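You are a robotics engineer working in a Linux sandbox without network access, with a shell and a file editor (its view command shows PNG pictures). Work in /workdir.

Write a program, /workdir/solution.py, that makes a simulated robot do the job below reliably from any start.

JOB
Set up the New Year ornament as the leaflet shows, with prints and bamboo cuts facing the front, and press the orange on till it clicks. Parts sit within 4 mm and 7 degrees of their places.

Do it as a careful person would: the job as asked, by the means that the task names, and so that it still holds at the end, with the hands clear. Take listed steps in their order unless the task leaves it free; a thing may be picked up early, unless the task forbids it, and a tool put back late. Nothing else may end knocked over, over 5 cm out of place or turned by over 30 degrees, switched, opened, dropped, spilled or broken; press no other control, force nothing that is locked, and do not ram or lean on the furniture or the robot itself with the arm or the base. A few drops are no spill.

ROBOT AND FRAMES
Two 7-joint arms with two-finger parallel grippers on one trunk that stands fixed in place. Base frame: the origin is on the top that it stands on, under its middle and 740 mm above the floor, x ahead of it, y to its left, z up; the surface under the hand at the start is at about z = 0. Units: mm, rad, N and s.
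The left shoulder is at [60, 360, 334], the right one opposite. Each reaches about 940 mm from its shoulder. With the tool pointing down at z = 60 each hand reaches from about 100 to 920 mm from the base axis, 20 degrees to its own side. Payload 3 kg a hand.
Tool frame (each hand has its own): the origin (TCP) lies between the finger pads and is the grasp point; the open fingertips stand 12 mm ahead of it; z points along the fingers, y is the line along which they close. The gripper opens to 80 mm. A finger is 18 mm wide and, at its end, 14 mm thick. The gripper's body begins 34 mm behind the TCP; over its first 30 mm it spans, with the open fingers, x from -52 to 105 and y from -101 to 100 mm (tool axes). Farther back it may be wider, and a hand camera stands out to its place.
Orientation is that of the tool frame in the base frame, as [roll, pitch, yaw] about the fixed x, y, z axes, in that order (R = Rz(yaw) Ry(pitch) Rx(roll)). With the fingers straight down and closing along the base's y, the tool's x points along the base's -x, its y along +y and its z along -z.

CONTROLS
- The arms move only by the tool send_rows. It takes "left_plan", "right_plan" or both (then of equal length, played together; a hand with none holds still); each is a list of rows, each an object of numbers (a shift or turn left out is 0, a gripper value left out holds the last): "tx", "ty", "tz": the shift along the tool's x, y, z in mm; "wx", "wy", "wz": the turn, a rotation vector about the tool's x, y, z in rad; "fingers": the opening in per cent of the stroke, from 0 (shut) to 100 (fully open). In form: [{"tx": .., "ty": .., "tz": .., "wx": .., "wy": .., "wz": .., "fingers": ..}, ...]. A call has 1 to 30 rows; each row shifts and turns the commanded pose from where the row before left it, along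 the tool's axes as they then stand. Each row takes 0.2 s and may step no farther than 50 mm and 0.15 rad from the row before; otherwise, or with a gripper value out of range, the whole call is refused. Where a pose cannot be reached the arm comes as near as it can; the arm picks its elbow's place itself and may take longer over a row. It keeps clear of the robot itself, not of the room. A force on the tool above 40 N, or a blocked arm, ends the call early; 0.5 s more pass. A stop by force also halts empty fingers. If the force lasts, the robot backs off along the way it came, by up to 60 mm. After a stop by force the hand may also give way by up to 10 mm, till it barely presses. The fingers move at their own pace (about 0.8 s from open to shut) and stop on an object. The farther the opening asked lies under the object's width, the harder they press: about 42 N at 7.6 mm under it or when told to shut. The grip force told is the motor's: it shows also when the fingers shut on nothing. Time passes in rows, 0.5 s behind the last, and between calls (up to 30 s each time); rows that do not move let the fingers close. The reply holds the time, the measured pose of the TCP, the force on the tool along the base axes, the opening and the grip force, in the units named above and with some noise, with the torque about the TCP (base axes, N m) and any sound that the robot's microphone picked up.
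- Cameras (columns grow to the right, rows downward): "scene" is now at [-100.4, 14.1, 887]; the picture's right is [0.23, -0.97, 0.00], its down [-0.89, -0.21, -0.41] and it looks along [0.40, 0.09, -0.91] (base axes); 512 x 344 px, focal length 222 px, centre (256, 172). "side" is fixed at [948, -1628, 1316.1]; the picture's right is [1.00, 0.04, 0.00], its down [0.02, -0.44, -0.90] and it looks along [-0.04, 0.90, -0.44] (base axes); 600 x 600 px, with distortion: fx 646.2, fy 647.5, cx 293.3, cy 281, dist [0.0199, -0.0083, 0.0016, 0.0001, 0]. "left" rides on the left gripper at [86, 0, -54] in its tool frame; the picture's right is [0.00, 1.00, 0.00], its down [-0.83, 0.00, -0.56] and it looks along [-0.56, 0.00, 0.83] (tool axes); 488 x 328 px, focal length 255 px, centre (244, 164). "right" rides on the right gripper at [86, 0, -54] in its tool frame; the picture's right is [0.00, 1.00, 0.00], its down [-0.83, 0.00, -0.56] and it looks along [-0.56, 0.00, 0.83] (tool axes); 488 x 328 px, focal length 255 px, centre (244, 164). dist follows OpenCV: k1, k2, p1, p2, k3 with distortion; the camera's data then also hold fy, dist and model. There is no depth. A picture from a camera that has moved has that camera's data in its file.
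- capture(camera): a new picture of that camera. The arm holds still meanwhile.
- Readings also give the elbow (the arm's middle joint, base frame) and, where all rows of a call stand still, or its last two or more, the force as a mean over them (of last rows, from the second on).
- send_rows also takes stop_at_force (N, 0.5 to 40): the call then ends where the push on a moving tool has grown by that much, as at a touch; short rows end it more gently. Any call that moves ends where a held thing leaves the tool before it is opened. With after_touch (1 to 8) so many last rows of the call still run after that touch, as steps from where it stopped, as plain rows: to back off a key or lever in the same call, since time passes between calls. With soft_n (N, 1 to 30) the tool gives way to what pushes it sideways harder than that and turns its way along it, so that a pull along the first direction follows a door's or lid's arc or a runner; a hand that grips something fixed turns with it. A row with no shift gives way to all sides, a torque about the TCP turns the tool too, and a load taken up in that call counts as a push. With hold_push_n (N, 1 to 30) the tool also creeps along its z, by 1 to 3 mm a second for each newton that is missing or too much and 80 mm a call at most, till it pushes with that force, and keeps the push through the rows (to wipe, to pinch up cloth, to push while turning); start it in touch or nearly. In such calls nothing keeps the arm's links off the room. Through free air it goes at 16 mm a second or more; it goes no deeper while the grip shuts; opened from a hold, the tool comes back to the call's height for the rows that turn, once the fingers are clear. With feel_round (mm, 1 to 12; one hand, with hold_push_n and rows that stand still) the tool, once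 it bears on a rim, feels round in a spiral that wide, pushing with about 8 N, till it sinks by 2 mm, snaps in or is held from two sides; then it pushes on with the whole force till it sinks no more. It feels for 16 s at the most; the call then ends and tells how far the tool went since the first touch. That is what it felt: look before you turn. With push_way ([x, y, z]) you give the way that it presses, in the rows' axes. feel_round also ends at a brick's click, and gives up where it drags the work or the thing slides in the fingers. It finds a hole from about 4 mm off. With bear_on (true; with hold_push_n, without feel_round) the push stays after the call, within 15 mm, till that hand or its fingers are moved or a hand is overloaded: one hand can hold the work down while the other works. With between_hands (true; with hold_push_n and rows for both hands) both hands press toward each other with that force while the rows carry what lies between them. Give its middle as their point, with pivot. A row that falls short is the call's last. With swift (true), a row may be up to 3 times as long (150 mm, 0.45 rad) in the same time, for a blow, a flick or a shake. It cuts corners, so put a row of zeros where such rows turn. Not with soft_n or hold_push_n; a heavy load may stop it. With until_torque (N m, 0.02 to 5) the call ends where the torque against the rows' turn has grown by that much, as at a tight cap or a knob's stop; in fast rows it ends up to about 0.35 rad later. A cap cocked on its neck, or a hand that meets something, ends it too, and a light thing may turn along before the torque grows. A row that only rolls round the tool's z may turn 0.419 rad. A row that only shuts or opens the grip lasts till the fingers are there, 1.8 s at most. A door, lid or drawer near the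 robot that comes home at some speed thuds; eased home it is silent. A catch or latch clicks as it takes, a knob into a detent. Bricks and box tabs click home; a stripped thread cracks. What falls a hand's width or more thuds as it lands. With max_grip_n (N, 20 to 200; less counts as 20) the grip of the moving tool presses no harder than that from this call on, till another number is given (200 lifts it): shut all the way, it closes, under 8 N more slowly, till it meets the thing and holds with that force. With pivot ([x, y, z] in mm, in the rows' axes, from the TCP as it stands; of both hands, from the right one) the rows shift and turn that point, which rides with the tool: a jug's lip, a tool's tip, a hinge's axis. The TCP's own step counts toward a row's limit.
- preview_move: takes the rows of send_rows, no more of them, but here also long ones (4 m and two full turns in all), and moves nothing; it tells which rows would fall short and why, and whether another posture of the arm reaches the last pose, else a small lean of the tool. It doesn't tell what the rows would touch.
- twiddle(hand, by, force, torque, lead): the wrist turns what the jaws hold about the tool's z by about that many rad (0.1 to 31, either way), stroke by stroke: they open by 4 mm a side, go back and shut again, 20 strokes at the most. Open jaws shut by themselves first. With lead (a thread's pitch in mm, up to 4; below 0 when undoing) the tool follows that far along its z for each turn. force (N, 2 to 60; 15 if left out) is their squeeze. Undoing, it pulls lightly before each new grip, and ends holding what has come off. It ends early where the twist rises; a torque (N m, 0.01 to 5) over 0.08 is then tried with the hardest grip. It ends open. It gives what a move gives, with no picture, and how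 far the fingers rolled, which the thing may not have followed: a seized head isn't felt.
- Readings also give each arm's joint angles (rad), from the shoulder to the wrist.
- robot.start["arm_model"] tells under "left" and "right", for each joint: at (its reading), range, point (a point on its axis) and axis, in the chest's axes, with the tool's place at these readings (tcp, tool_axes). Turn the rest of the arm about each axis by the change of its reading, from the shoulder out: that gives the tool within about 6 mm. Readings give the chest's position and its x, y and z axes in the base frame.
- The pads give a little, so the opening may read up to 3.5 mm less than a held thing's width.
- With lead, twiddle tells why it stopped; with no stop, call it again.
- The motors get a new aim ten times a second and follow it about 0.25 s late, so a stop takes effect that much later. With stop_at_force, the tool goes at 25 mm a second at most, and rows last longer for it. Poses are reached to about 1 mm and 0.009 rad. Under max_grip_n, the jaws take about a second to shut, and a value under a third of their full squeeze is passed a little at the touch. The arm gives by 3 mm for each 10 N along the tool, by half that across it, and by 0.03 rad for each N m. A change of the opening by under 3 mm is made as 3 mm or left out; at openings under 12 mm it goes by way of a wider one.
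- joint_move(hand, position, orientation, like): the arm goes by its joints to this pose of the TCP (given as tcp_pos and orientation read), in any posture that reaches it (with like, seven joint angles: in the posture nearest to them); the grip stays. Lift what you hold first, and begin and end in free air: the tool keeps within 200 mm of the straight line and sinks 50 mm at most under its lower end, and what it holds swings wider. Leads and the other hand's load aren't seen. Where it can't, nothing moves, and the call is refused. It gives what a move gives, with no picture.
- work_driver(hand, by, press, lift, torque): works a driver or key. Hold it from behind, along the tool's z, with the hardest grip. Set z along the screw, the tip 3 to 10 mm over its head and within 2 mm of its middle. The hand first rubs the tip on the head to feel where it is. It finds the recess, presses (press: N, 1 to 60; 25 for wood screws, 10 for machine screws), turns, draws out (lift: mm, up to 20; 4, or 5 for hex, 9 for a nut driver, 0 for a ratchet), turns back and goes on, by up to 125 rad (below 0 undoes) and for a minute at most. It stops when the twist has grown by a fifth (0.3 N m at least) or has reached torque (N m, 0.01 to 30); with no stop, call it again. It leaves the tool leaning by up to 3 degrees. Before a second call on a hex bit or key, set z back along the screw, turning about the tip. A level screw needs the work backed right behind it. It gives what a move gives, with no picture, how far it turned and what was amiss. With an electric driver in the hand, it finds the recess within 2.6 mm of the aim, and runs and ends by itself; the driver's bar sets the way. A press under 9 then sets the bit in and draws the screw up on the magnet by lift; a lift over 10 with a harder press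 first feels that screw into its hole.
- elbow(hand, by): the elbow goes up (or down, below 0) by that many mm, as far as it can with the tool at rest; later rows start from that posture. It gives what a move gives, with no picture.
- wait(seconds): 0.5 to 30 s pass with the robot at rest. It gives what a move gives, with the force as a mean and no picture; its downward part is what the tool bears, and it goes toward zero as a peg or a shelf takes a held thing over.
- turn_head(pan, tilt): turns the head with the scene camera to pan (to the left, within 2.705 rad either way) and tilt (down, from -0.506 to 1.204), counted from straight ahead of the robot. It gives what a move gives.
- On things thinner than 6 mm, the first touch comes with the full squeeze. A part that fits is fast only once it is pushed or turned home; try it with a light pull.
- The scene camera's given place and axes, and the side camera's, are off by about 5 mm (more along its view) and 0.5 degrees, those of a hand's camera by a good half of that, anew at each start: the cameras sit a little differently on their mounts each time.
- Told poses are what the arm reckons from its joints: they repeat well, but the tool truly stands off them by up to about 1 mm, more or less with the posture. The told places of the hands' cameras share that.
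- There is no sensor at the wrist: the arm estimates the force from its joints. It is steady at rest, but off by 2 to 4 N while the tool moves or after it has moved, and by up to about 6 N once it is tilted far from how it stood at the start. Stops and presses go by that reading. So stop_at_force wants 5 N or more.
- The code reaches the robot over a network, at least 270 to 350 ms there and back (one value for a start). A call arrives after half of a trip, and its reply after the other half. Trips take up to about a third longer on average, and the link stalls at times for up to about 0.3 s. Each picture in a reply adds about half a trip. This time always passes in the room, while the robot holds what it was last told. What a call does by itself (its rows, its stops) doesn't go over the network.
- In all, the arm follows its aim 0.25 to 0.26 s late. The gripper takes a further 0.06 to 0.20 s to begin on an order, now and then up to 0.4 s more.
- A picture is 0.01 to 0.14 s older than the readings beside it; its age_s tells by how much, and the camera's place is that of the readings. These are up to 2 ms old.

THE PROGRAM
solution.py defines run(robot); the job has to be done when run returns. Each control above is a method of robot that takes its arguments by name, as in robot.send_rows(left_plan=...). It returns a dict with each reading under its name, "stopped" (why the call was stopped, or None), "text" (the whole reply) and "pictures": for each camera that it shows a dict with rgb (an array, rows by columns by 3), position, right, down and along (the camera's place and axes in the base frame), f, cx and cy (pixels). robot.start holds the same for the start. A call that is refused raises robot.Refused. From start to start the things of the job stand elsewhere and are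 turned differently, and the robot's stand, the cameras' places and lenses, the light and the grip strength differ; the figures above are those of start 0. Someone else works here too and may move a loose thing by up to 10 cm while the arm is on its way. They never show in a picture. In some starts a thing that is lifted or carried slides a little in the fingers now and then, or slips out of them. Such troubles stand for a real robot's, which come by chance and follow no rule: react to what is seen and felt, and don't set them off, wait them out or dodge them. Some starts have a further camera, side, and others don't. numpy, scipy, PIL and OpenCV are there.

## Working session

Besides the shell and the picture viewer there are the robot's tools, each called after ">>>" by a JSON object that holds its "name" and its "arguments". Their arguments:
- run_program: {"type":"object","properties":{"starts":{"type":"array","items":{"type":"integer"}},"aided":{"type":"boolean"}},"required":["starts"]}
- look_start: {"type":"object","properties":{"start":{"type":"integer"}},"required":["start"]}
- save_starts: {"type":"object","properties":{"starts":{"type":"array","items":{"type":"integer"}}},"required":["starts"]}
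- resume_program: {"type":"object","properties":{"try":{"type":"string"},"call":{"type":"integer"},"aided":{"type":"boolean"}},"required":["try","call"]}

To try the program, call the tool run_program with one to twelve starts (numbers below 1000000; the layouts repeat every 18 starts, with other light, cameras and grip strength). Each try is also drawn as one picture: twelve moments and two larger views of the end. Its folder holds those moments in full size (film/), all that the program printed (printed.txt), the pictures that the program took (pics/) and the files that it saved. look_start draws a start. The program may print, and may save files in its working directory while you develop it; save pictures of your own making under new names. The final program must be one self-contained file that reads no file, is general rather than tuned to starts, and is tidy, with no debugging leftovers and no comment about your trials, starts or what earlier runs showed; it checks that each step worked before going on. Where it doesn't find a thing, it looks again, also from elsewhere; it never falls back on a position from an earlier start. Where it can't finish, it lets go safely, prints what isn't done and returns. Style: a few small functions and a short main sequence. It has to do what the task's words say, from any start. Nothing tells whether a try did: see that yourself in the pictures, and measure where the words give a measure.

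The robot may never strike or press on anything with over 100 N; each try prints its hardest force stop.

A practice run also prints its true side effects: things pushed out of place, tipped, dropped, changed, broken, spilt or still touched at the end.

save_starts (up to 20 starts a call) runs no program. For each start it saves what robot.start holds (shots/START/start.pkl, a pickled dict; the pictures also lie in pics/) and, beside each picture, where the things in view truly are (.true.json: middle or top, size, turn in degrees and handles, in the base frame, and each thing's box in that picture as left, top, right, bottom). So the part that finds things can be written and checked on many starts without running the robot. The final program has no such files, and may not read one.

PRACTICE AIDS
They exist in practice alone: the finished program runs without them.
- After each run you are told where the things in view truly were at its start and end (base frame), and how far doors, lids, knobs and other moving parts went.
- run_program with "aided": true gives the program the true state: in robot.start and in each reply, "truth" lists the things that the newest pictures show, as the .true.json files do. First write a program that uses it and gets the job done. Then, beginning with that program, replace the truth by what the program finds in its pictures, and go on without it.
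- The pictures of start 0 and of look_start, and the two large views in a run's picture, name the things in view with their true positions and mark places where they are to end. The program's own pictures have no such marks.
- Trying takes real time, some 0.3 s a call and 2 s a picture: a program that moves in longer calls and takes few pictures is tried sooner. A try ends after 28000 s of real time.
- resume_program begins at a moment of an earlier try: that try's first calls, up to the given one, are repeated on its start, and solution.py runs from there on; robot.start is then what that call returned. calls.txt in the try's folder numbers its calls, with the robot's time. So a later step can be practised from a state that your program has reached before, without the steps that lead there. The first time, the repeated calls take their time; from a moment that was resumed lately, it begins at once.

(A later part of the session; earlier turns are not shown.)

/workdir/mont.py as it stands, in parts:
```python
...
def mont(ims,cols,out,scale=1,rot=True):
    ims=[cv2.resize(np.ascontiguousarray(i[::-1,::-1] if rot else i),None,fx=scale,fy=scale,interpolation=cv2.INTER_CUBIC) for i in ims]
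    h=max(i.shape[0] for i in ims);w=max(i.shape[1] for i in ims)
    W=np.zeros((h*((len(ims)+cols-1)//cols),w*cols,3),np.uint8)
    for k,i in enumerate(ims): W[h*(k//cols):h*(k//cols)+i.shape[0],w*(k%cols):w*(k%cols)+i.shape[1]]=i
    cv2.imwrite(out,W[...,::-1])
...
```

```bash
cd /workdir; cp -r src old/src_025; for n in 58 60 61 63 64 66 68 69 71 72 74 77; do echo "== $n"; grep -E "TROUBLE|stopped|found again" runs/025_start$n/log.txt | grep -v "stopped: send_rows stopped at a touch" | cut -c1-150 | head -14; done
```

```text
== 58
        TROUBLE joint_move was refused: it found no way there; nothing moved c236
        TROUBLE the small mochi is not where it was c346
 56 c358 t1198 small mochi found again  miss   
        TROUBLE the tub is not where it was c484
 86 c508 t1612 tub found again  miss   
        TROUBLE the plaque is not where it was c833
143 c874 t2394 plaque found again  miss   
    stopped: send_rows stopped in row 14 (right hand): the force on the tool changed by as much as was asked; the
149 c916 t2477 plaque found again  miss   
== 60
        TROUBLE the foot is not where it was c98
  4 c113 t554 foot found again  miss   
        TROUBLE the plaque is not where it was c711
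    stopped: send_rows stopped in row 9 (right hand): the force on the tool changed by as much as was asked; the 
== 61
  6 c131 t585 board found again  miss   
        TROUBLE the left hand fell short c509
        TROUBLE the left hand fell short c528
        TROUBLE the left hand fell short c548
 85 c578 t1760 tub found again  miss   
    stopped: send_rows stopped in row 1 (left hand): the arm was blocked (arm near the robot's body); the command
        TROUBLE the left hand was stopped in row 1 (left hand): the arm was blocked (arm near the robot's body); the commanded pose is now the measure
Trying again, as the left hand was stopped in row 1 (left hand): the arm was blocked (arm near the robot's body); the commanded pose is now the measur
    stopped: send_rows stopped in row 2 (left hand): the arm was blocked (arm near the robot's body); the command
        TROUBLE the left hand was stopped in row 2 (left hand): the arm was blocked (arm near the robot's body); the commanded pose is now the measure
Trying again, as the left hand was stopped in row 2 (left hand): the arm was blocked (arm near the robot's body); the commanded pose is now the measur
        TROUBLE the left hand fell short c625
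 94 c662 t1984 tub found again  miss   
    stopped: send_rows stopped in row 2 (left hand): the force on the tool changed by as much as was asked; the c
== 63
    stopped: send_rows stopped in row 7 (right hand): the force on the tool changed by as much as was asked; the 
    stopped: send_rows stopped in row 8 (right hand): the force on the tool changed by as much as was asked; the 
    stopped: send_rows stopped in row 7 (right hand): the force on the tool changed by as much as was asked; the 
    stopped: send_rows stopped in row 7 (right hand): the force on the tool changed by as much as was asked; the 
    stopped: send_rows stopped in row 8 (right hand): the force on the tool changed by as much as was asked; the 
    stopped: send_rows stopped in row 7 (right hand): the force on the tool changed by as much as was asked; the 
    stopped: send_rows stopped in row 5 (right hand): the force on the tool changed by as much as was asked; the 
        TROUBLE the fan does not go into its place c367
== 64
        TROUBLE the small mochi is not where it was c356
== 66
  6 c114 t706 board found again  miss   
    stopped: send_rows stopped in row 15 (right hand): the force on the tool changed by as much as was asked; the
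    stopped: send_rows stopped in row 9 (right hand): the force on the tool changed by as much as was asked; the 
    stopped: send_rows stopped in row 14 (left hand): the force on the tool changed by as much as was asked; the 
122 c696 t2125 bamboo found again  miss   
        TROUBLE joint_move was refused: it found no way there; nothing moved c837
== 68
        TROUBLE the small mochi is not where it was c344
 58 c357 t1241 small mochi found again  miss   
    stopped: send_rows stopped in row 14 (right hand): the force on the tool changed by as much as was asked; the
 64 c398 t1364 small mochi found again  miss   
    stopped: send_rows stopped in row 14 (right hand): the force on the tool changed by as much as was asked; the
100 c588 t1855 bamboo found again  miss   
        TROUBLE the barrel is not where it was c773
139 c794 t2289 barrel found again  miss   
        TROUBLE the barrel is not where it was c823
145 c845 t2385 barrel found again  miss   
        TROUBLE the barrel is not where it was c863
151 c883 t2461 barrel found again  miss   
        TROUBLE the barrel is not where it was c908
159 c927 t2545 barrel found again  miss   
== 69
== 71
        TROUBLE the tray is not where it was c200
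 24 c222 t860 tray found again  miss   
    stopped: send_rows stopped in row 1 (right hand): the arm was blocked (upper arm on the other arm); the comma
        TROUBLE the left arm was stopped in row 1 (right hand): the arm was blocked (upper arm on the other arm); the commanded pose is now the measur
Trying again, as the left arm was stopped in row 1 (right hand): the arm was blocked (upper arm on the other arm); the commanded pose is now the measu
== 72
  6 c113 t704 board found again  miss   
    stopped: send_rows stopped in row 3 (left hand): the arm was blocked (arm near the robot's body); the command
        TROUBLE the left arm was stopped in row 3 (left hand): the arm was blocked (arm near the robot's body); the commanded pose is now the measured
Trying again, as the left arm was stopped in row 3 (left hand): the arm was blocked (arm near the robot's body); the commanded pose is now the measure
        TROUBLE the right hand fell short c549
        TROUBLE the right hand fell short c573
        TROUBLE joint_move was refused: it found no way there; nothing moved c683
== 74
    stopped: send_rows stopped in row 5 (right hand): the force on the tool changed by as much as was asked; the 
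        TROUBLE the tub is not where it was c505
 90 c525 t1528 tub found again  miss   
        TROUBLE the tub is not where it was c541
 95 c559 t1613 tub found again  miss   
    stopped: send_rows stopped in row 14 (right hand): the force on the tool changed by as much as was asked; the
101 c604 t1730 tub found again  miss   
    stopped: send_rows stopped in row 2 (right hand): the force on the tool changed by as much as was asked; the 
        TROUBLE the right hand was stopped in row 2 (right hand): the force on the tool changed by as much as was asked; the commanded pose now lies o
Trying again, as the right hand was stopped in row 2 (right hand): the force on the tool changed by as much as was asked; the commanded pose now lies 
    stopped: send_rows stopped in row 2 (right hand): the force on the tool changed by as much as was asked; the 
        TROUBLE the right hand was stopped in row 2 (right hand): the force on the tool changed by as much as was asked; the commanded pose now lies o
Trying again, as the right hand was stopped in row 2 (right hand): the force on the tool changed by as much as was asked; the commanded pose now lies 
    stopped: send_rows stopped in row 2 (right hand): the force on the tool changed by as much as was asked; the 
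== 77
    stopped: send_rows stopped in row 14 (left hand): the force on the tool changed by as much as was asked; the 
122 c665 t1957 barrel found again  miss   
```

```bash
cd /workdir && grep -v REFUSED runs/025_start74/log.txt | cut -c1-170 | sed -n 14,75p
```

```text
  1 c96 t330 survey tray [116.  150.3   0. ] -7 
  1 c96 t330 survey foot [235.6 -63.8   0. ] -5 
  1 c96 t330 survey large mochi [452.2 186.1   0. ] 2 
  1 c96 t330 survey small mochi [380.8 338.    0. ] 4 
  1 c96 t330 survey orange [297.7 148.    0. ] 0 
  1 c96 t330 survey bamboo [ 251.5 -367.9    0. ] -59 
  1 c96 t330 survey bamboo [ 350.2 -400.8    0. ] -156 
  1 c96 t330 survey barrel [ 215.2 -213.3    0. ] 171 
  1 c96 t330 survey tub [ 346.1 -318.3    0. ] 11 
  1 c96 t330 survey tub [135.3 -43.    0. ] -6 
  2 c104 t393 foot take merit 0.86 l0.66/346 miss   
  3 c107 t398 foot take merit 0.80 l0.66/388 miss   
  4 c110 t404 foot take merit 0.62 l0.46/295 miss   
  5 c111 t407 foot gripped left 53.9 of 54.0 pitch 10 cost 4  miss   
        guesses [107. 107. 107.  85. 107.] 
  6 c116 t424 foot watch merit 1.07 l0.74/280 miss [  0.3 106.2   0.3   0.1]  slip [ 0. -0.  0.  0.  0.  0.]
        guesses [103. 103. 102. 102.  77.] 
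  7 c124 t458 foot watch merit 1.03 l0.73/280 r0.79/149 miss [ 0.4 26.8  0.3  0. ]  slip [ 0. -0. -0.  0.  0. -0.]
        guesses [102. 102. 102. 102.  70.] 
  8 c128 t476 foot watch merit 1.02 l0.78/280 r0.80/144 miss [ 0.5 11.3  0.3  0. ]  slip [-0. -0. -0.  0.  0. -0.]
  9 c130 t484 foot inserted False [-0.7  0.4  0.4]  miss   
        guesses [98. 98. 98. 98. 98.] 
 10 c133 t495 foot watch merit 0.98 l0.74/280 r0.80/139 miss [0.2 1.  0.3 0. ]  slip [-0. -0. -0.  0.  0. -0.]
        guesses [130.] 
 11 c139 t506 foot verify merit 1.30 l0.96/497 r0.83/260 miss [0.3 0.7 0.4 0.1]  
 12 c157 t538 screen take merit 1.42 r0.95/480 miss   
 13 c160 t541 screen take merit 1.41 r0.94/485 miss   
 14 c163 t545 screen take merit 0.98 r0.77/501 miss   
 15 c164 t549 screen gripped right 4.0 of 4.0 pitch 10 cost 4  miss   
        guesses [35. 62. 65. 63. 63.] 
 16 c172 t575 screen watch merit 0.65 r0.59/128 miss [ 6.9 97.8  1.1  0.5]  slip [-0.  0. -0.  0.  0.  0.]
        guesses [ 66. 117. 126. 137. 145.] 
 17 c183 t626 screen watch merit 1.45 r0.96/99 l0.99/411 miss [ 7.2 45.7  1.1  0.3]  slip [-5.  -0.1 -8.7  0.   0.  -0.1]
        guesses [134. 132. 132. 132. 133.] 
 18 c187 t637 screen watch merit 1.34 r0.54/35 l0.97/402 miss [ 0.6 38.2  0.3  0.1]  slip [-5.1 -0.1 -8.8  0.   0.  -0.1]
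        guesses [141. 141. 141. 141. 141.] 
 19 c191 t648 screen watch merit 1.41 r0.64/42 l0.98/366 miss [ 0.4 21.5  0.2  0.1]  slip [-5.1 -0.1 -8.9  0.   0.1 -0.1]
 20 c193 t659 screen inserted False [0.3 0.4 0.1]  miss   
        guesses [132. 131. 130. 130. 132.] 
 21 c196 t666 screen watch merit 1.32 r0.72/32 l0.97/252 miss [0.5 0.2 0.1 0.1]  slip [-5.1 -0.1 -9.   0.   0.1 -0.1]
        guesses [137.  81. 108.] 
 22 c202 t679 screen verify merit 1.37 r0.99/139 l0.91/363 miss [0.3 0.5 0.3 0. ]  
 23 c217 t713 tray take merit 1.09 r0.83/744 miss   
 24 c220 t718 tray take merit 1.13 r0.84/654 miss   
 25 c223 t721 tray take merit 0.96 r0.81/480 miss   
 26 c224 t723 tray gripped right 1.9 of 3.0 pitch 0 cost 11  miss   
        guesses [124. 125. 125. 125. 125.] 
 27 c231 t740 tray watch merit 1.24 r0.80/493 miss [  0.5 108.9   0.4   0. ]  slip [-0. -0.  0.  0.  0.  0.]
        guesses [125. 125. 125. 125. 125.] 
 28 c238 t760 tray watch merit 1.26 r0.84/494 l0.85/140 miss [ 1.4 27.3  0.4  0.1]  slip [ 0.1 -0.  -0.1  0.   0.1  0. ]
        guesses [121. 121. 121. 122. 121.] 
 29 c242 t771 tray watch merit 1.21 r0.84/493 l0.79/62 miss [ 0.3 11.7  0.5  0.2]  slip [ 0.1 -0.  -0.2  0.   0.1  0. ]
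 30 c244 t778 tray inserted False [ 0.1  0.7 -0.2]  miss   
        guesses [118. 118. 118. 118. 118.] 
 31 c247 t787 tray watch merit 1.16 r0.85/508 l0.65/34 miss [1.1 1.1 0.4 0. ]  slip [ 0.2 -0.  -0.3  0.   0.1  0. ]
        guesses [136.] 
 32 c253 t797 tray verify merit 1.36 r0.86/842 l0.92/223 miss [1.  0.9 0.2 0.1]  
 33 c260 t812 large mochi take merit 1.25 r0.87/98 miss   
 34 c263 t817 large mochi take merit 1.21 r0.77/186 miss   
 35 c266 t821 large mochi take merit 0.74 r0.25/268 miss   
 36 c267 t823 large mochi gripped right 56.7 of 58.0 pitch -10 cost 6  miss   
        guesses [118. 119. 120. 119. 121.] 
```

```bash
cd /workdir && grep -v -E "guesses|^Trying" runs/025_start74/log.txt | cut -c1-200 | awk '$1>=72 || f {f=1; print}' | sed -n '/ 7[2-9] c/,$p' | head -75
```

```text
 72 c427 t1278 orange watch merit 0.87 r0.49/109 l0.50/12 miss [2.9 7.9 0.4 0. ]  slip [  0.1   0.2  -0.6  -3.4  -0.4 -19.7]
 73 c432 t1293 orange watch merit 1.01 r0.65/109 l0.83/12 miss [ 1.4 10.9  0.1  0. ]  slip [ -0.9   0.2  -0.1  -3.4  -0.1 -19.6]
 74 c436 t1305 orange watch merit 1.01 r0.64/110 l0.75/12 miss [ 0.1 12.4  0.1  0. ]  slip [ -1.    0.2  -0.2  -3.4  -0.1 -19.6]
 75 c438 t1314 orange inserted False [0.3 0.6 3. ]  miss   
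 76 c441 t1330 orange watch merit 1.08 r0.70/101 l0.92/12 miss [0.7 2.  0.3 0. ]  slip [ -1.    0.2  -0.1  -3.4  -0.1 -19.6]
    heard: snap
        pressed [-2.1  1.  18.4] snap z 125.2 
 77 c449 t1357 orange verify merit 1.25 r0.77/82 l0.96/47 miss [0.4 0.6 0.1 0. ]  
 78 c457 t1378 tub take merit 1.33 l0.86/467 miss   
 79 c460 t1383 tub take merit 1.39 l0.91/643 miss   
 80 c463 t1386 tub take merit 1.34 l0.91/742 miss   
 81 c464 t1389 tub gripped left 33.2 of 34.0 pitch -20 cost 6  miss   
 82 c471 t1404 tub watch merit 1.08 l0.87/542 miss [  0.4 126.    0.4   0. ]  slip [ 0. -0.  0.  0.  0.  0.]
 83 c478 t1426 tub watch merit 1.01 l0.81/580 r0.62/150 miss [ 0.7 27.4  0.4  0. ]  slip [-0. -0.  0.  0. -0.  0.]
 84 c482 t1434 tub watch merit 1.06 l0.83/610 r0.49/134 miss [ 0.5 11.6  0.4  0. ]  slip [-0.1 -0.   0.   0.  -0.1  0. ]
 85 c484 t1441 tub inserted False [-1.4 -1.2 -0.8]  miss   
 86 c487 t1448 tub watch merit 0.95 l0.82/552 r0.54/105 miss [0.2 0.5 0.4 0. ]  slip [-0.1 -0.   0.  -0.  -0.1  0. ]
 87 c493 t1457 tub verify merit 1.26 l0.91/376 r0.47/158 miss [0.2 0.4 0.  0. ]  
 88 c502 t1474 tub take merit 1.32 l0.85/453 miss   
 89 c505 t1478 tub take merit -0.95 l0.01/628 miss   
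        TROUBLE the tub is not where it was c505
        find tub 1.27 [  0.    0.    1.  209.3 -68.3   0. ] 
        examine tub 1.33 [ -0.    0.    1.  209.2 -68.3   0. ] 
 90 c525 t1528 tub found again  miss   
 91 c531 t1542 tub take merit 1.31 r0.84/431 miss   
 92 c534 t1547 tub take merit 1.37 r0.90/583 miss   
 93 c537 t1551 tub take merit 1.31 r0.83/665 miss   
 94 c538 t1553 tub gripped right 32.9 of 34.0 pitch -20 cost 6  miss   
        TROUBLE the tub is not where it was c541
        find tub 1.21 [ -1.    0.1  -0.1 386.8 -33.3  30.4] 
        examine tub 1.28 [ -1.    0.1  -0.  384.5 -34.5  31.8] 
 95 c559 t1613 tub found again  miss   
 96 c565 t1634 tub take merit 1.39 r0.96/181 miss   
 97 c568 t1639 tub take merit 1.36 r0.99/396 miss   
 98 c571 t1643 tub take merit 1.45 r0.97/562 miss   
 99 c572 t1649 tub gripped right 33.5 of 34.0 pitch -30 cost 10  miss   
100 c577 t1671 tub set down at [200. 120.   0.] tilt 0  miss   
    stopped: send_rows stopped in row 14 (right hand): the force on the tool changed by as much as was asked; the
        find tub 1.27 [  0.   -0.    1.  199.3 118.4  -0. ] 
        examine tub 1.21 [ -0.   -0.    1.  199.3 118.    0.5] 
101 c604 t1730 tub found again  miss   
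102 c609 t1743 tub take merit 1.34 r0.87/486 miss   
103 c612 t1747 tub take merit 1.34 r0.86/629 miss   
104 c615 t1750 tub take merit 1.12 r0.71/538 miss   
105 c616 t1752 tub gripped right 33.5 of 34.0 pitch -30 cost 5  miss   
106 c624 t1772 tub watch merit 0.98 r0.88/425 miss [  0.8 125.9   0.3   0. ]  slip [-0. -0.  0.  0.  0.  0.]
    stopped: send_rows stopped in row 2 (right hand): the force on the tool changed by as much as was asked; the 
        TROUBLE the right hand was stopped in row 2 (right hand): the force on the tool changed by as much as was asked; the commanded pose now lies on the row's line, as far along as the tool got c63
107 c640 t1815 tub watch merit 0.97 r0.86/421 miss [  0.4 125.8   0.    0. ]  slip [ 0. -0. -0. -0.  0. -0.]
    stopped: send_rows stopped in row 2 (right hand): the force on the tool changed by as much as was asked; the 
        TROUBLE the right hand was stopped in row 2 (right hand): the force on the tool changed by as much as was asked; the commanded pose now lies on the row's line, as far along as the tool got c64
108 c653 t1848 tub watch merit 0.96 r0.88/424 miss [  0.4 126.2   0.1   0. ]  slip [ 0. -0. -0. -0. -0. -0.]
    stopped: send_rows stopped in row 2 (right hand): the force on the tool changed by as much as was asked; the 
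        TROUBLE the right hand was stopped in row 2 (right hand): the force on the tool changed by as much as was asked; the commanded pose now lies on the row's line, as far along as the tool got c65
109 c666 t1888 tub set down at [200. 120.   0.] tilt 0  miss   
    stopped: send_rows stopped in row 14 (right hand): the force on the tool changed by as much as was asked; the
        find tub 1.33 [ -0.    0.    1.  200.5 119.8   0.5] 
        examine tub 1.42 [ -0.    0.    1.  200.6 119.8   1. ] 
110 c694 t1946 tub found again  miss   
111 c701 t1960 tub take merit 1.39 l0.92/454 miss   
112 c704 t1965 tub take merit 1.39 l0.91/628 miss   
113 c707 t1968 tub take merit 1.42 l0.94/679 miss   
114 c708 t1971 tub gripped left 32.9 of 34.0 pitch -20 cost 3  miss   
115 c715 t1986 tub watch merit 1.22 l0.86/528 miss [  0.6 126.1   0.3   0. ]  slip [ 0. -0.  0.  0.  0.  0.]
    stopped: send_rows stopped in row 3 (left hand): the force on the tool changed by as much as was asked; the c
        TROUBLE the left hand was stopped in row 3 (left hand): the force on the tool changed by as much as was asked; the commanded pose now lies on the row's line, as far along as the tool got c719
116 c727 t2033 tub watch merit 1.03 l0.87/518 miss [  2.1 126.6   0.7   0. ]  slip [-2.  -0.  -0.1 -3.4 -0.4 -9.4]
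    stopped: send_rows stopped in row 3 (left hand): the force on the tool changed by as much as was asked; the c
        TROUBLE the left hand was stopped in row 3 (left hand): the force on the tool changed by as much as was asked; the commanded pose now lies on the row's line, as far along as the tool got c731
117 c740 t2081 tub watch merit 1.01 l0.84/518 miss [  1.  125.4   0.4   0. ]  slip [-2.  -0.  -0.1 -3.4 -0.4 -9.4]
    stopped: send_rows stopped in row 3 (left hand): the force on the tool changed by as much as was asked; the c
        TROUBLE the left hand was stopped in row 3 (left hand): the force on the tool changed by as much as was asked; the commanded pose now lies on the row's line, as far along as the tool got c746
118 c756 t2148 tub set down at [200. 120.   0.] tilt 0  miss   
    stopped: send_rows stopped in row 14 (left hand): the force on the tool changed by as much as was asked; the 
        find tub 1.32 [ -0.    0.    1.  200.7 119.4   0.6] 
```

View /workdir/runs/025_start74/film.png

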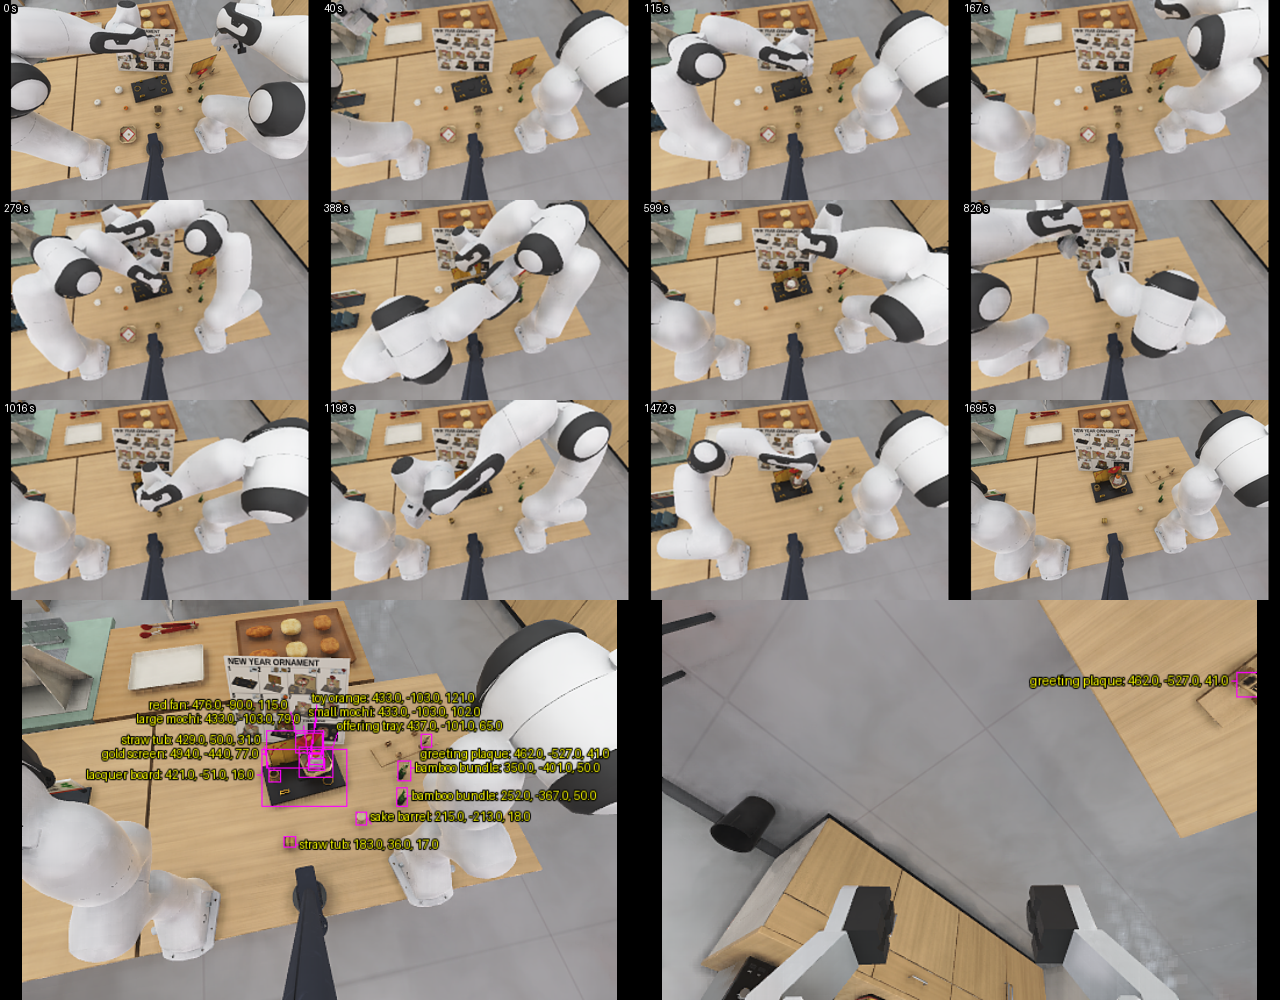

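```bash
cd /workdir && ls runs/025_start74/pics | awk -F_ '$1>=535 && $1<=630' | grep png | tr '\n' ' '; sed -n '536,580p' runs/025_start74/calls.txt | cut -c1-130; cat mont.py
```

```text
535_right.png 540_left.png 541_right.png 551_left.png 554_left.png 559_left.png 568_right.png 571_right.png 575_right.png 581_right.png 584_right.png 587_right.png 598_right.png 601_right.png 605_right.png 610_right.png 616_right.png 619_right.png 622_right.png 536 1049.8 s send_rows
537 1052.2 s joint_move
538 1054.5 s joint_move
539 1056.5 s joint_move
540 1058.3 s joint_move
541 1060.2 s joint_move
542 1062.1 s joint_move
543 1063.5 s wait
544 1063.8 s capture
545 1067.0 s joint_move
546 1068.3 s wait
547 1068.6 s capture
548 1077.2 s joint_move
549 1078.5 s wait
550 1078.8 s capture
551 1081.3 s joint_move
552 1083.2 s joint_move
553 1085.1 s joint_move
554 1086.5 s wait
555 1086.8 s capture
556 1098.7 s joint_move
557 1101.5 s joint_move
558 1102.8 s joint_move
559 1104.2 s send_rows
560 1105.5 s wait
561 1105.9 s capture
562 1109.8 s send_rows
563 1111.2 s wait
564 1111.5 s capture
565 1114.4 s send_rows
566 1115.7 s wait
567 1116.1 s capture
568 1118.2 s send_rows
569 1119.9 s send_rows
570 1121.5 s send_rows
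571 1124.5 s joint_move
572 1126.6 s joint_move
573 1128.0 s joint_move
574 1133.0 s send_rows
575 1136.7 s send_rows
576 1138.0 s send_rows
577 1139.6 s send_rows
578 1140.8 s send_rows
579 1142.9 s joint_move
580 1144.9 s joint_move
import pickle,sys,numpy as np,cv2
def mont(ims,cols,out,scale=1,rot=True):
    ims=[cv2.resize(np.ascontiguousarray(i[::-1,::-1] if rot else i),None,fx=scale,fy=scale,interpolation=cv2.INTER_CUBIC) for i in ims]
    h=max(i.shape[0] for i in ims);w=max(i.shape[1] for i in ims)
    W=np.zeros((h*((len(ims)+cols-1)//cols),w*cols,3),np.uint8)
    for k,i in enumerate(ims): W[h*(k//cols):h*(k//cols)+i.shape[0],w*(k%cols):w*(k%cols)+i.shape[1]]=i
    cv2.imwrite(out,W[...,::-1])
if __name__=='__main__':
    D=pickle.load(open(sys.argv[1],'rb'))['shots']
    idx=eval(sys.argv[2]); mont([D[i]['rgb'] for i in idx],int(sys.argv[3]),'pics/a.png',float(sys.argv[4]) if len(sys.argv)>4 else 1)
```

```bash
cd /workdir && cat > pv.py <<'E'
"""pv.py run from to [cols scale]: the program's pictures between two picture numbers, as pics/a.png"""
import sys,glob,cv2,numpy as np
from mont import mont
run,a,b=sys.argv[1],int(sys.argv[2]),int(sys.argv[3]); ims=[]
for f in sorted(glob.glob(f'runs/{run}/pics/*.png'),key=lambda f:int(f.split('/')[-1].split('_')[0])):
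    n=int(f.split('/')[-1].split('_')[0])
    if a<=n<=b:
        im=np.ascontiguousarray(cv2.imread(f)[::-1,::-1,::-1]); cv2.putText(im,f.split('/')[-1][:-4],(4,20),0,0.7,(255,0,255),2); ims.append(im)
mont(ims,int(sys.argv[4]) if len(sys.argv)>4 else 4,'pics/a.png',float(sys.argv[5]) if len(sys.argv)>5 else 0.8,rot=False)
E
python pv.py 025_start74 535 622 4 0.75
```

```text
(no output)
```

View /workdir/pics/a.png

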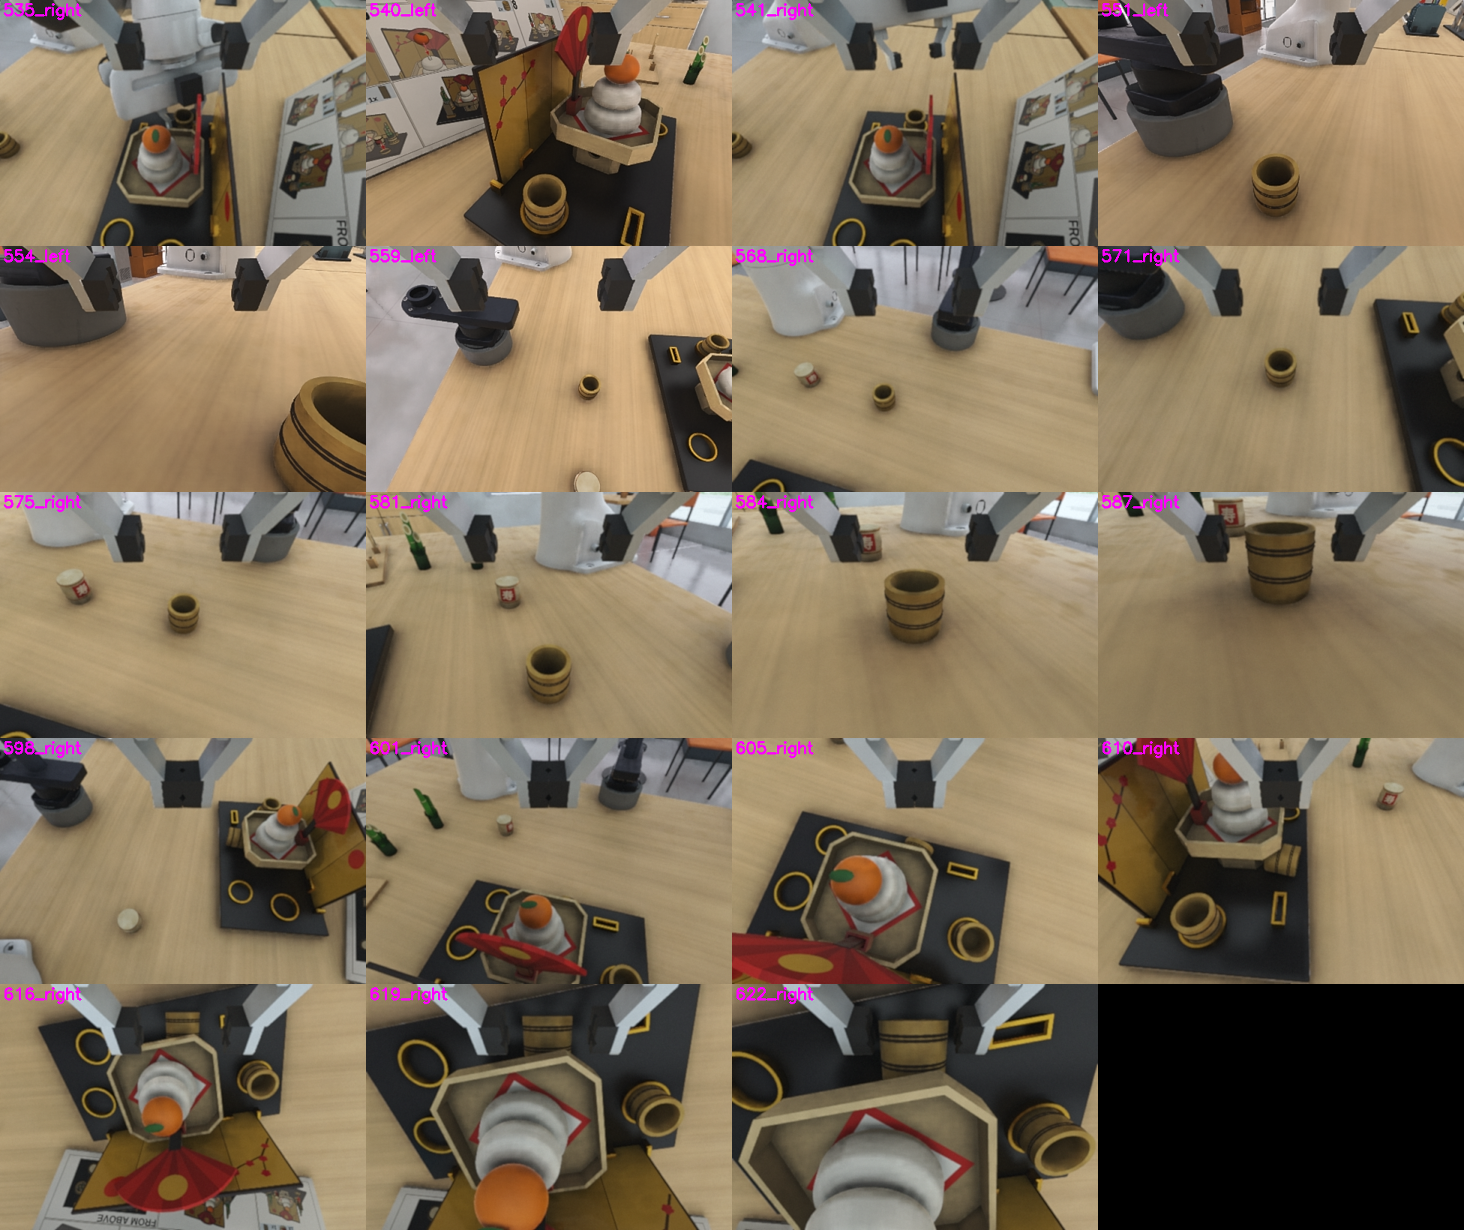

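```bash
cd /workdir && python pv.py 025_start74 623 690 4 0.5; grep -v -E "guesses|^Trying" runs/025_start68/log.txt | cut -c1-180 | sed -n '/^13[3-9] c/,$p' | head -100
```

```text
133 c751 t2206 bamboo verify merit 1.45 r1.00/273 l1.00/18 miss [0.4 0.4 0.3 1.1]  
134 c758 t2218 barrel study merit 1.19 r0.95/177 miss   
135 c765 t2231 barrel take merit 1.14 r0.67/266 miss   
136 c768 t2233 barrel take merit 1.15 r0.69/258 miss   
137 c771 t2236 barrel take merit 1.15 r0.69/256 miss   
138 c772 t2238 barrel gripped right 0.0 of 32.0 pitch -10 cost 10  miss   
        TROUBLE the barrel is not where it was c773
        find barrel 1.16 [  -0.     0.     1.   182.7 -542.6   -1.6] 
        examine barrel 1.15 [  -0.    -0.     1.   181.9 -542.5   -0.2] 
139 c794 t2289 barrel found again  miss   
140 c802 t2301 barrel study merit 1.23 r0.91/208 miss   
141 c815 t2323 barrel take merit 1.11 r0.64/319 miss   
142 c818 t2325 barrel take merit 1.16 r0.69/324 miss   
143 c821 t2328 barrel take merit 1.15 r0.68/325 miss   
144 c822 t2330 barrel gripped right 0.0 of 32.0 pitch -20 cost 8  miss   
        TROUBLE the barrel is not where it was c823
        find barrel 1.24 [  -0.    -0.     1.   182.5 -544.3   -0. ] 
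    REFUSED right from [-0.3, -0.33, -0.58, 2.76, 1.88, -0.01, -1.72] to [0.39, -0.3, -1.15, 2.77, 2.73, -0.52, -1.08] other [-1.49, -0.4, -0.0, 1.9, -0.0, 1.5, -0.8] room 11.56230
    REFUSED right from [0.04, -0.31, -0.86, 2.77, 2.31, -0.26, -1.4] to [0.39, -0.3, -1.15, 2.77, 2.73, -0.52, -1.08] other [-1.49, -0.4, -0.0, 1.9, -0.0, 1.5, -0.8] room 11.562305
    REFUSED right from [0.23, -0.31, -1.01, 2.78, 2.5, -0.39, -1.21] to [0.39, -0.3, -1.15, 2.77, 2.73, -0.52, -1.08] other [-1.49, -0.4, -0.0, 1.9, -0.0, 1.5, -0.8] room 11.562305
        examine barrel 1.24 [  -0.    -0.     1.   180.9 -543.3   -0. ] 
145 c845 t2385 barrel found again  miss   
146 c850 t2394 barrel study merit 1.22 r0.91/211 miss   
147 c855 t2405 barrel take merit 1.14 r0.67/319 miss   
148 c858 t2407 barrel take merit 1.13 r0.66/323 miss   
149 c861 t2410 barrel take merit 1.17 r0.70/294 miss   
150 c862 t2412 barrel gripped right 0.0 of 32.0 pitch -20 cost 7  miss   
        TROUBLE the barrel is not where it was c863
        find barrel 1.20 [  -0.     0.     1.   183.3 -542.3   -1.5] 
        examine barrel 1.12 [  -0.     0.     1.   183.5 -544.5   -0.9] 
151 c883 t2461 barrel found again  miss   
152 c886 t2467 barrel study merit 1.18 r0.86/168 miss   
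153 c889 t2470 barrel study merit 1.20 r0.84/158 r0.86/160 miss   
154 c893 t2478 barrel study merit 1.04 r0.88/160 r0.85/162 r0.46/186 miss   
155 c900 t2492 barrel take merit 1.14 r0.67/243 miss   
156 c903 t2495 barrel take merit 1.19 r0.73/261 miss   
157 c906 t2497 barrel take merit 1.17 r0.71/262 miss   
158 c907 t2499 barrel gripped right 0.0 of 32.0 pitch -10 cost 8  miss   
        TROUBLE the barrel is not where it was c908
        find barrel 1.13 [  -0.     0.     1.   182.6 -543.3   -0. ] 
        examine barrel 1.23 [   0.    -0.     1.   180.3 -542.9   -0.2] 
159 c927 t2545 barrel found again  miss   
    REFUSED right from [-2.73, 1.51, 1.87, 2.22, -1.18, 2.23, -3.0] to [-2.46, 1.18, 1.84, 2.89, -1.19, 1.53, -3.08] other [-1.49, -0.4, -0.01, 1.9, -0.0, 1.5, -0.8] room 24.403560
    REFUSED right from [-2.6, 1.33, 1.86, 2.56, -1.18, 1.87, -3.04] to [-2.46, 1.18, 1.84, 2.89, -1.19, 1.53, -3.08] other [-1.49, -0.4, -0.01, 1.9, -0.0, 1.5, -0.8] room 24.403560
    REFUSED right from [-2.53, 1.25, 1.85, 2.72, -1.19, 1.7, -3.06] to [-2.46, 1.18, 1.84, 2.89, -1.19, 1.53, -3.08] other [-1.49, -0.4, -0.01, 1.9, -0.0, 1.5, -0.8] room 24.403560
160 c939 t2560 barrel study merit 1.19 r0.92/178 miss   
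161 c950 t2580 barrel take merit 1.15 r0.69/265 miss   
162 c953 t2583 barrel take merit 1.24 r0.78/253 miss   
163 c956 t2585 barrel take merit 1.23 r0.77/252 miss   
164 c957 t2587 barrel gripped right 0.0 of 32.0 pitch -10 cost 5  miss   
        TROUBLE the barrel is not where it was c958
        find barrel 1.18 [  -0.    -0.     1.   183.6 -541.4   -0.5] 
    REFUSED right from [0.25, -1.22, -1.26, 2.79, -1.08, 1.54, -0.98] to [0.18, -1.21, -1.3, 2.96, -1.13, 1.57, 0.33] other [-1.49, -0.4, -0.01, 1.9, -0.0, 1.5, -0.8] room 4.827994
    REFUSED right from [0.23, -1.27, -1.3, 2.88, -1.13, 1.61, -0.3] to [0.18, -1.21, -1.3, 2.96, -1.13, 1.57, 0.33] other [-1.49, -0.4, -0.01, 1.9, -0.0, 1.5, -0.8] room 4.82799410
    REFUSED right from [0.18, -1.16, -1.27, 2.93, -1.09, 1.52, -0.01] to [0.18, -1.21, -1.3, 2.96, -1.13, 1.57, 0.33] other [-1.49, -0.4, -0.01, 1.9, -0.0, 1.5, -0.8] room 4.827994
        examine barrel 1.13 [  -0.     0.     1.   182.9 -542.8   -0. ] 
165 c981 t2636 barrel found again  miss   
166 c984 t2642 barrel study merit 1.19 r0.92/175 miss   
167 c990 t2653 barrel take merit 1.17 r0.71/265 miss   
168 c993 t2656 barrel take merit 1.16 r0.69/281 miss   
169 c996 t2658 barrel take merit 1.18 r0.72/254 miss   
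170 c997 t2660 barrel gripped right 0.0 of 32.0 pitch -10 cost 11  miss   
        TROUBLE the barrel is not where it was c998
        find barrel 1.17 [  -0.    -0.     1.   182.6 -542.8   -1.2] 
    REFUSED right from [0.54, -0.05, -1.09, 2.75, 2.62, -0.43, -1.19] to [0.39, -0.29, -1.14, 2.78, 2.74, -0.51, -1.08] other [-1.48, -0.4, -0.01, 1.9, -0.0, 1.5, -0.8] room 9.8533
    REFUSED right from [0.48, -0.17, -1.13, 2.76, 2.68, -0.47, -1.14] to [0.39, -0.29, -1.14, 2.78, 2.74, -0.51, -1.08] other [-1.48, -0.4, -0.01, 1.9, -0.0, 1.5, -0.8] room 9.8533
    REFUSED right from [0.48, -0.25, -1.17, 2.77, 2.68, -0.5, -1.06] to [0.39, -0.29, -1.14, 2.78, 2.74, -0.51, -1.08] other [-1.48, -0.4, -0.01, 1.9, -0.0, 1.5, -0.8] room 9.85330
        examine barrel 1.27 [   0.    -0.     1.   180.8 -543.3   -0. ] 
171 c1023 t2709 barrel found again  miss   
172 c1030 t2722 barrel study merit 1.19 r0.89/184 miss   
173 c1034 t2730 barrel study merit 1.20 r0.90/210 r0.84/178 miss   
174 c1039 t2740 barrel take merit 1.15 r0.68/319 miss   
175 c1042 t2743 barrel take merit 1.14 r0.72/360 miss   
176 c1045 t2746 barrel take merit 1.20 r0.74/323 miss   
177 c1046 t2748 barrel gripped right 0.0 of 32.0 pitch -20 cost 3  miss   
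        TROUBLE the barrel is not where it was c1047
        find barrel 1.10 [  -0.     0.     1.   183.1 -543.1   -1.4] 
    REFUSED right from [1.08, 0.36, -2.16, 2.76, -1.59, -0.04, -2.55] to [1.16, 0.17, -2.22, 2.78, -2.72, -0.52, -2.14] other [-1.48, -0.4, -0.01, 1.9, -0.0, 1.5, -0.8] room 9.6822
    REFUSED right from [1.12, 0.26, -2.18, 2.77, -2.16, -0.28, -2.34] to [1.16, 0.17, -2.22, 2.78, -2.72, -0.52, -2.14] other [-1.48, -0.4, -0.01, 1.9, -0.0, 1.5, -0.8] room 9.6822
    REFUSED right from [1.11, 0.23, -2.19, 2.79, -2.39, -0.41, -2.3] to [1.16, 0.17, -2.22, 2.78, -2.72, -0.52, -2.14] other [-1.48, -0.4, -0.01, 1.9, -0.0, 1.5, -0.8] room 9.68227
    REFUSED right from [1.23, 0.15, -2.28, 2.78, -2.75, -0.51, -2.09] to [0.98, 0.29, -2.26, 2.87, -2.34, -0.5, -1.67] other [-1.48, -0.4, -0.01, 1.9, -0.0, 1.5, -0.8] room 29.2919
    REFUSED right from [1.23, 0.15, -2.28, 2.78, -2.75, -0.51, -2.09] to [1.1, 0.22, -2.27, 2.82, -2.55, -0.51, -1.88] other [-1.48, -0.4, -0.01, 1.9, -0.0, 1.5, -0.8] room 22.3874
    REFUSED right from [1.23, 0.15, -2.28, 2.78, -2.75, -0.51, -2.09] to [1.17, 0.19, -2.27, 2.8, -2.65, -0.51, -1.99] other [-1.48, -0.4, -0.01, 1.9, -0.0, 1.5, -0.8] room 12.8633
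    REFUSED right from [1.18, 0.19, -2.29, 2.8, -2.65, -0.51, -1.99] to [1.1, 0.22, -2.27, 2.82, -2.55, -0.51, -1.88] other [-1.48, -0.4, -0.01, 1.9, -0.0, 1.5, -0.8] room 22.38747
        examine barrel 1.17 [   0.     0.     1.   180.1 -543.4   -1.2] 
178 c1081 t2801 barrel found again  miss   
179 c1086 t2810 barrel study merit 1.25 r0.96/157 miss   
180 c1094 t2825 barrel take merit 1.20 r0.75/236 miss   
181 c1097 t2828 barrel take merit 1.18 r0.72/256 miss   
182 c1100 t2830 barrel take merit 1.18 r0.72/255 miss   
183 c1101 t2832 barrel gripped right 0.0 of 32.0 pitch -10 cost -5  miss   
        TROUBLE the barrel is not where it was c1102
        find barrel 1.23 [  -0.    -0.     1.   183.1 -543.3   -0. ] 
        examine barrel 1.22 [  -0.    -0.     1.   182.2 -542.1   -0.3] 
184 c1123 t2886 barrel found again  miss   
185 c1128 t2896 barrel study merit 1.24 r0.96/177 miss   
186 c1136 t2911 barrel take merit 1.12 r0.66/254 miss   
187 c1139 t2915 barrel take merit 1.02 r0.65/425 miss   
188 c1142 t2918 barrel take merit 0.70 r0.52/541 miss   
189 c1143 t2920 barrel gripped right 30.5 of 32.0 pitch -10 cost 8  miss   
```

View /workdir/pics/a.png

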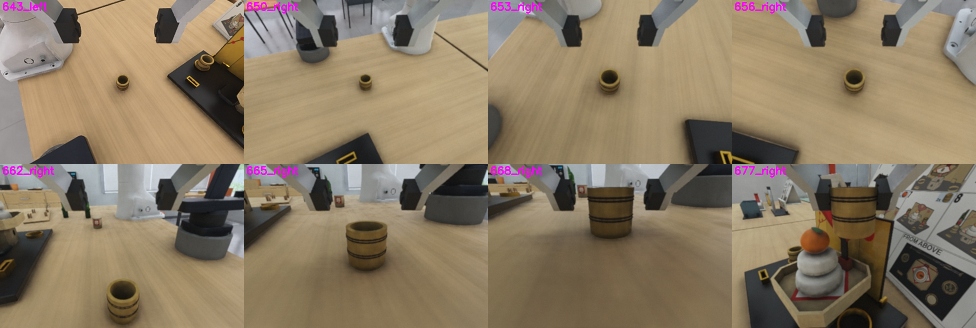

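```bash
cd /workdir && grep -v -E "guesses|^Trying|REFUSED" runs/025_start68/log.txt | cut -c1-160 | sed -n '/^19[0-9] c/,$p' | head -42; echo ======61;  grep -v -E "guesses|^Trying|REFUSED|examine|  find" runs/025_start61/log.txt | cut -c1-150 | sed -n '/^ 7[4-9] c/,/^11[0-9] c/p' | head -60
```

```text
190 c1154 t2941 barrel watch merit 0.95 r0.67/464 miss [  1.7 106.8   2.3   1.9]  slip [0. 0. 0. 0. 0. 0.]
191 c1162 t2960 barrel watch merit 0.91 r0.66/534 l0.53/74 miss [ 0.7 29.1  0.2  0. ]  slip [ 0.1  0.  -0.1 -0.   0.  -0. ]
192 c1166 t2969 barrel watch merit 0.91 r0.69/531 l0.58/66 miss [ 0.6 11.8  0.3  0. ]  slip [ 0.3  0.  -0.2  0.   0.1 -0. ]
193 c1168 t2975 barrel inserted False [ 0.3 -0.6 -1.1]  miss   
194 c1171 t2979 barrel watch merit 0.71 r0.58/481 l0.36/50 miss [0.3 0.4 0.3 0. ]  slip [ 0.3  0.  -0.2 -0.   0.  -0. ]
195 c1177 t2986 barrel verify merit 1.16 r0.69/356 l0.63/112 miss [0.3 0.6 0.6 0.2]  
196 c1187 t3000 plaque take merit 0.94 r0.64/132 miss   
197 c1190 t3003 plaque take merit 0.62 r0.49/158 miss   
198 c1193 t3006 plaque take merit 0.46 r0.44/216 miss   
199 c1194 t3009 plaque gripped right 26.0 of 26.0 pitch 40 cost 14  miss   
        TROUBLE the plaque is not where it was c1206
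        find plaque 1.04 [   0.1    0.9    0.3  231.8 -198.7   18.2] 
        examine plaque 0.63 [  -0.     0.8    0.6  212.3 -166.8    4.4] 
        find plaque 0.72 [ -0.   -0.    1.  364.1  18.5  -0. ] 
        examine plaque 0.74 [  0.7  -0.2  -0.7 372.4   4.5  61.6] 
        find plaque 0.60 [  -0.1    1.     0.1  403.6 -149.3   34.8] 
        examine plaque 0.50 [  0.3   0.4  -0.9 409.  -95.8  63.4] 
        find plaque 0.80 [  0.1  -0.9   0.3 390.7 -85.8  15.9] 
        examine plaque 0.71 [  -0.1    1.    -0.   411.7 -136.6   31. ] 
        find plaque 0.52 [   0.6   -0.1    0.8  372.5 -151.    11.6] 
        examine plaque 0.47 [   0.    -0.    -1.   404.6 -105.1   76.5] 
        find plaque 0.63 [ -0.8   0.2   0.6 338.3 -22.3  13.1] 
        examine plaque 0.60 [ -0.7   0.2   0.6 309.7 -25.3  15.6] 
200 c1290 t3330 plaque found again  miss   
        TROUBLE no hand has room for the plaque c1290
        TROUBLE no hand has room for the plaque c1290
        TROUBLE no hand has room for the plaque c1290
        TROUBLE no hand has room for the plaque c1290
        TROUBLE no hand has room for the plaque c1290
        TROUBLE no hand has room for the plaque c1290
        TROUBLE no hand has room for the plaque c1290
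        TROUBLE no hand has room for the plaque c1290
        TROUBLE no hand has room for the plaque c1290
Not done, as no hand has room for the plaque: plaque
======61
 74 c466 t1433 orange inserted False [3.3 0.9 2.4]  miss   
 75 c469 t1443 orange watch merit 0.94 r0.63/95 l0.38/13 miss [ 5.2 -4.2  0.4  0. ]  slip [  6.2   0.1   4.3  -3.4  -0.3 -19.5]
    heard: snap
        pressed [ 2.1 -1.6 19.5] snap z 125.3 
 76 c477 t1467 orange verify merit 1.30 r0.89/87 l0.91/43 miss [0.1 0.6 0.1 0. ]  
 77 c488 t1503 tub take merit 1.35 l0.92/470 miss   
 78 c491 t1508 tub take merit 1.35 l0.94/607 miss   
 79 c494 t1512 tub take merit 0.98 l0.94/385 miss   
 80 c495 t1515 tub gripped left 32.5 of 34.0 pitch -30 cost 10  miss   
 81 c503 t1534 tub watch merit 0.95 l0.98/303 miss [  0.4 145.8   0.1   0. ]  slip [ 0. -0.  0.  0.  0.  0.]
        TROUBLE the left hand fell short c509
 82 c518 t1576 tub watch merit 0.99 l0.98/301 miss [  0.9 145.7   0.3   0. ]  slip [ 0.3 -0.   0.2  0.  -0.1 -0. ]
        TROUBLE the left hand fell short c528
 83 c540 t1651 tub watch merit 0.93 l0.92/346 miss [  0.6 145.9   0.2   0. ]  slip [ 0.3 -0.   0.2  0.  -0.2 -0. ]
        TROUBLE the left hand fell short c548
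 84 c559 t1715 tub set down at [ 600. -160.    0.] tilt 0  miss   
 85 c578 t1760 tub found again  miss   
 86 c582 t1780 tub take merit 1.38 l0.91/421 miss   
 87 c585 t1784 tub take merit 1.41 l0.93/575 miss   
 88 c588 t1787 tub take merit 1.41 l0.93/636 miss   
 89 c589 t1790 tub gripped left 33.3 of 34.0 pitch -20 cost 4  miss   
 90 c597 t1808 tub watch merit 1.00 l0.90/469 miss [  0.4 126.    0.1   0. ]  slip [-0. -0.  0.  0.  0.  0.]
    stopped: send_rows stopped in row 1 (left hand): the arm was blocked (arm near the robot's body); the command
        TROUBLE the left hand was stopped in row 1 (left hand): the arm was blocked (arm near the robot's body); the commanded pose is now the measure
 91 c608 t1837 tub watch merit 1.00 l0.90/468 miss [  0.6 125.7   0.2   0. ]  slip [-0.2 -0.   0.1  0.  -0.   0. ]
    stopped: send_rows stopped in row 2 (left hand): the arm was blocked (arm near the robot's body); the command
        TROUBLE the left hand was stopped in row 2 (left hand): the arm was blocked (arm near the robot's body); the commanded pose is now the measure
 92 c619 t1868 tub watch merit 0.99 l0.89/467 miss [  0.4 126.1   0.2   0. ]  slip [-0.3 -0.   0.2  0.  -0.  -0. ]
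        TROUBLE the left hand fell short c625
 93 c635 t1920 tub set down at [ 600. -160.    0.] tilt 0  miss   
 94 c662 t1984 tub found again  miss   
 95 c666 t2001 tub take merit 1.40 r0.93/442 miss   
 96 c669 t2006 tub take merit 1.44 r0.96/606 miss   
 97 c672 t2009 tub take merit 1.34 r0.88/672 miss   
 98 c673 t2011 tub gripped right 33.3 of 34.0 pitch -20 cost 2  miss   
 99 c687 t2056 tub watch merit 1.11 r0.83/511 miss [  0.6 126.3   0.1   0. ]  slip [ 0. -0. -0.  0.  0.  0.]
100 c693 t2076 tub watch merit 1.20 r0.84/553 l0.87/115 miss [ 0.5 28.   0.3  0. ]  slip [-0.2 -0.   0.1  0.   0.1 -0. ]
101 c697 t2088 tub watch merit 1.19 r0.85/568 l0.83/108 miss [ 0.3 11.5  0.3  0. ]  slip [-0.3 -0.   0.2 -0.   0.2 -0. ]
102 c699 t2095 tub inserted False [ 1.2  0.4 -0.5]  miss   
103 c702 t2101 tub watch merit 1.14 r0.83/518 l0.76/87 miss [0.3 0.9 0.4 0. ]  slip [-0.4 -0.   0.3 -0.   0.2  0. ]
104 c708 t2109 tub verify merit 1.43 r0.94/335 l0.98/151 miss [0.5 0.4 0.2 0. ]  
105 c725 t2150 tub take merit 1.38 l0.92/428 miss   
106 c728 t2154 tub take merit 1.44 l0.96/572 miss   
107 c731 t2157 tub take merit 1.26 l0.96/580 miss   
108 c732 t2159 tub gripped left 32.5 of 34.0 pitch -20 cost 6  miss   
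109 c741 t2181 tub watch merit 0.98 l0.84/485 miss [  0.5 125.8   0.2   0. ]  slip [-0.  0.  0.  0.  0.  0.]
110 c748 t2200 tub watch merit 1.15 l0.82/520 r0.94/108 miss [ 0.2 27.7  0.2  0. ]  slip [-0.  0.  0.  0. -0.  0.]
```

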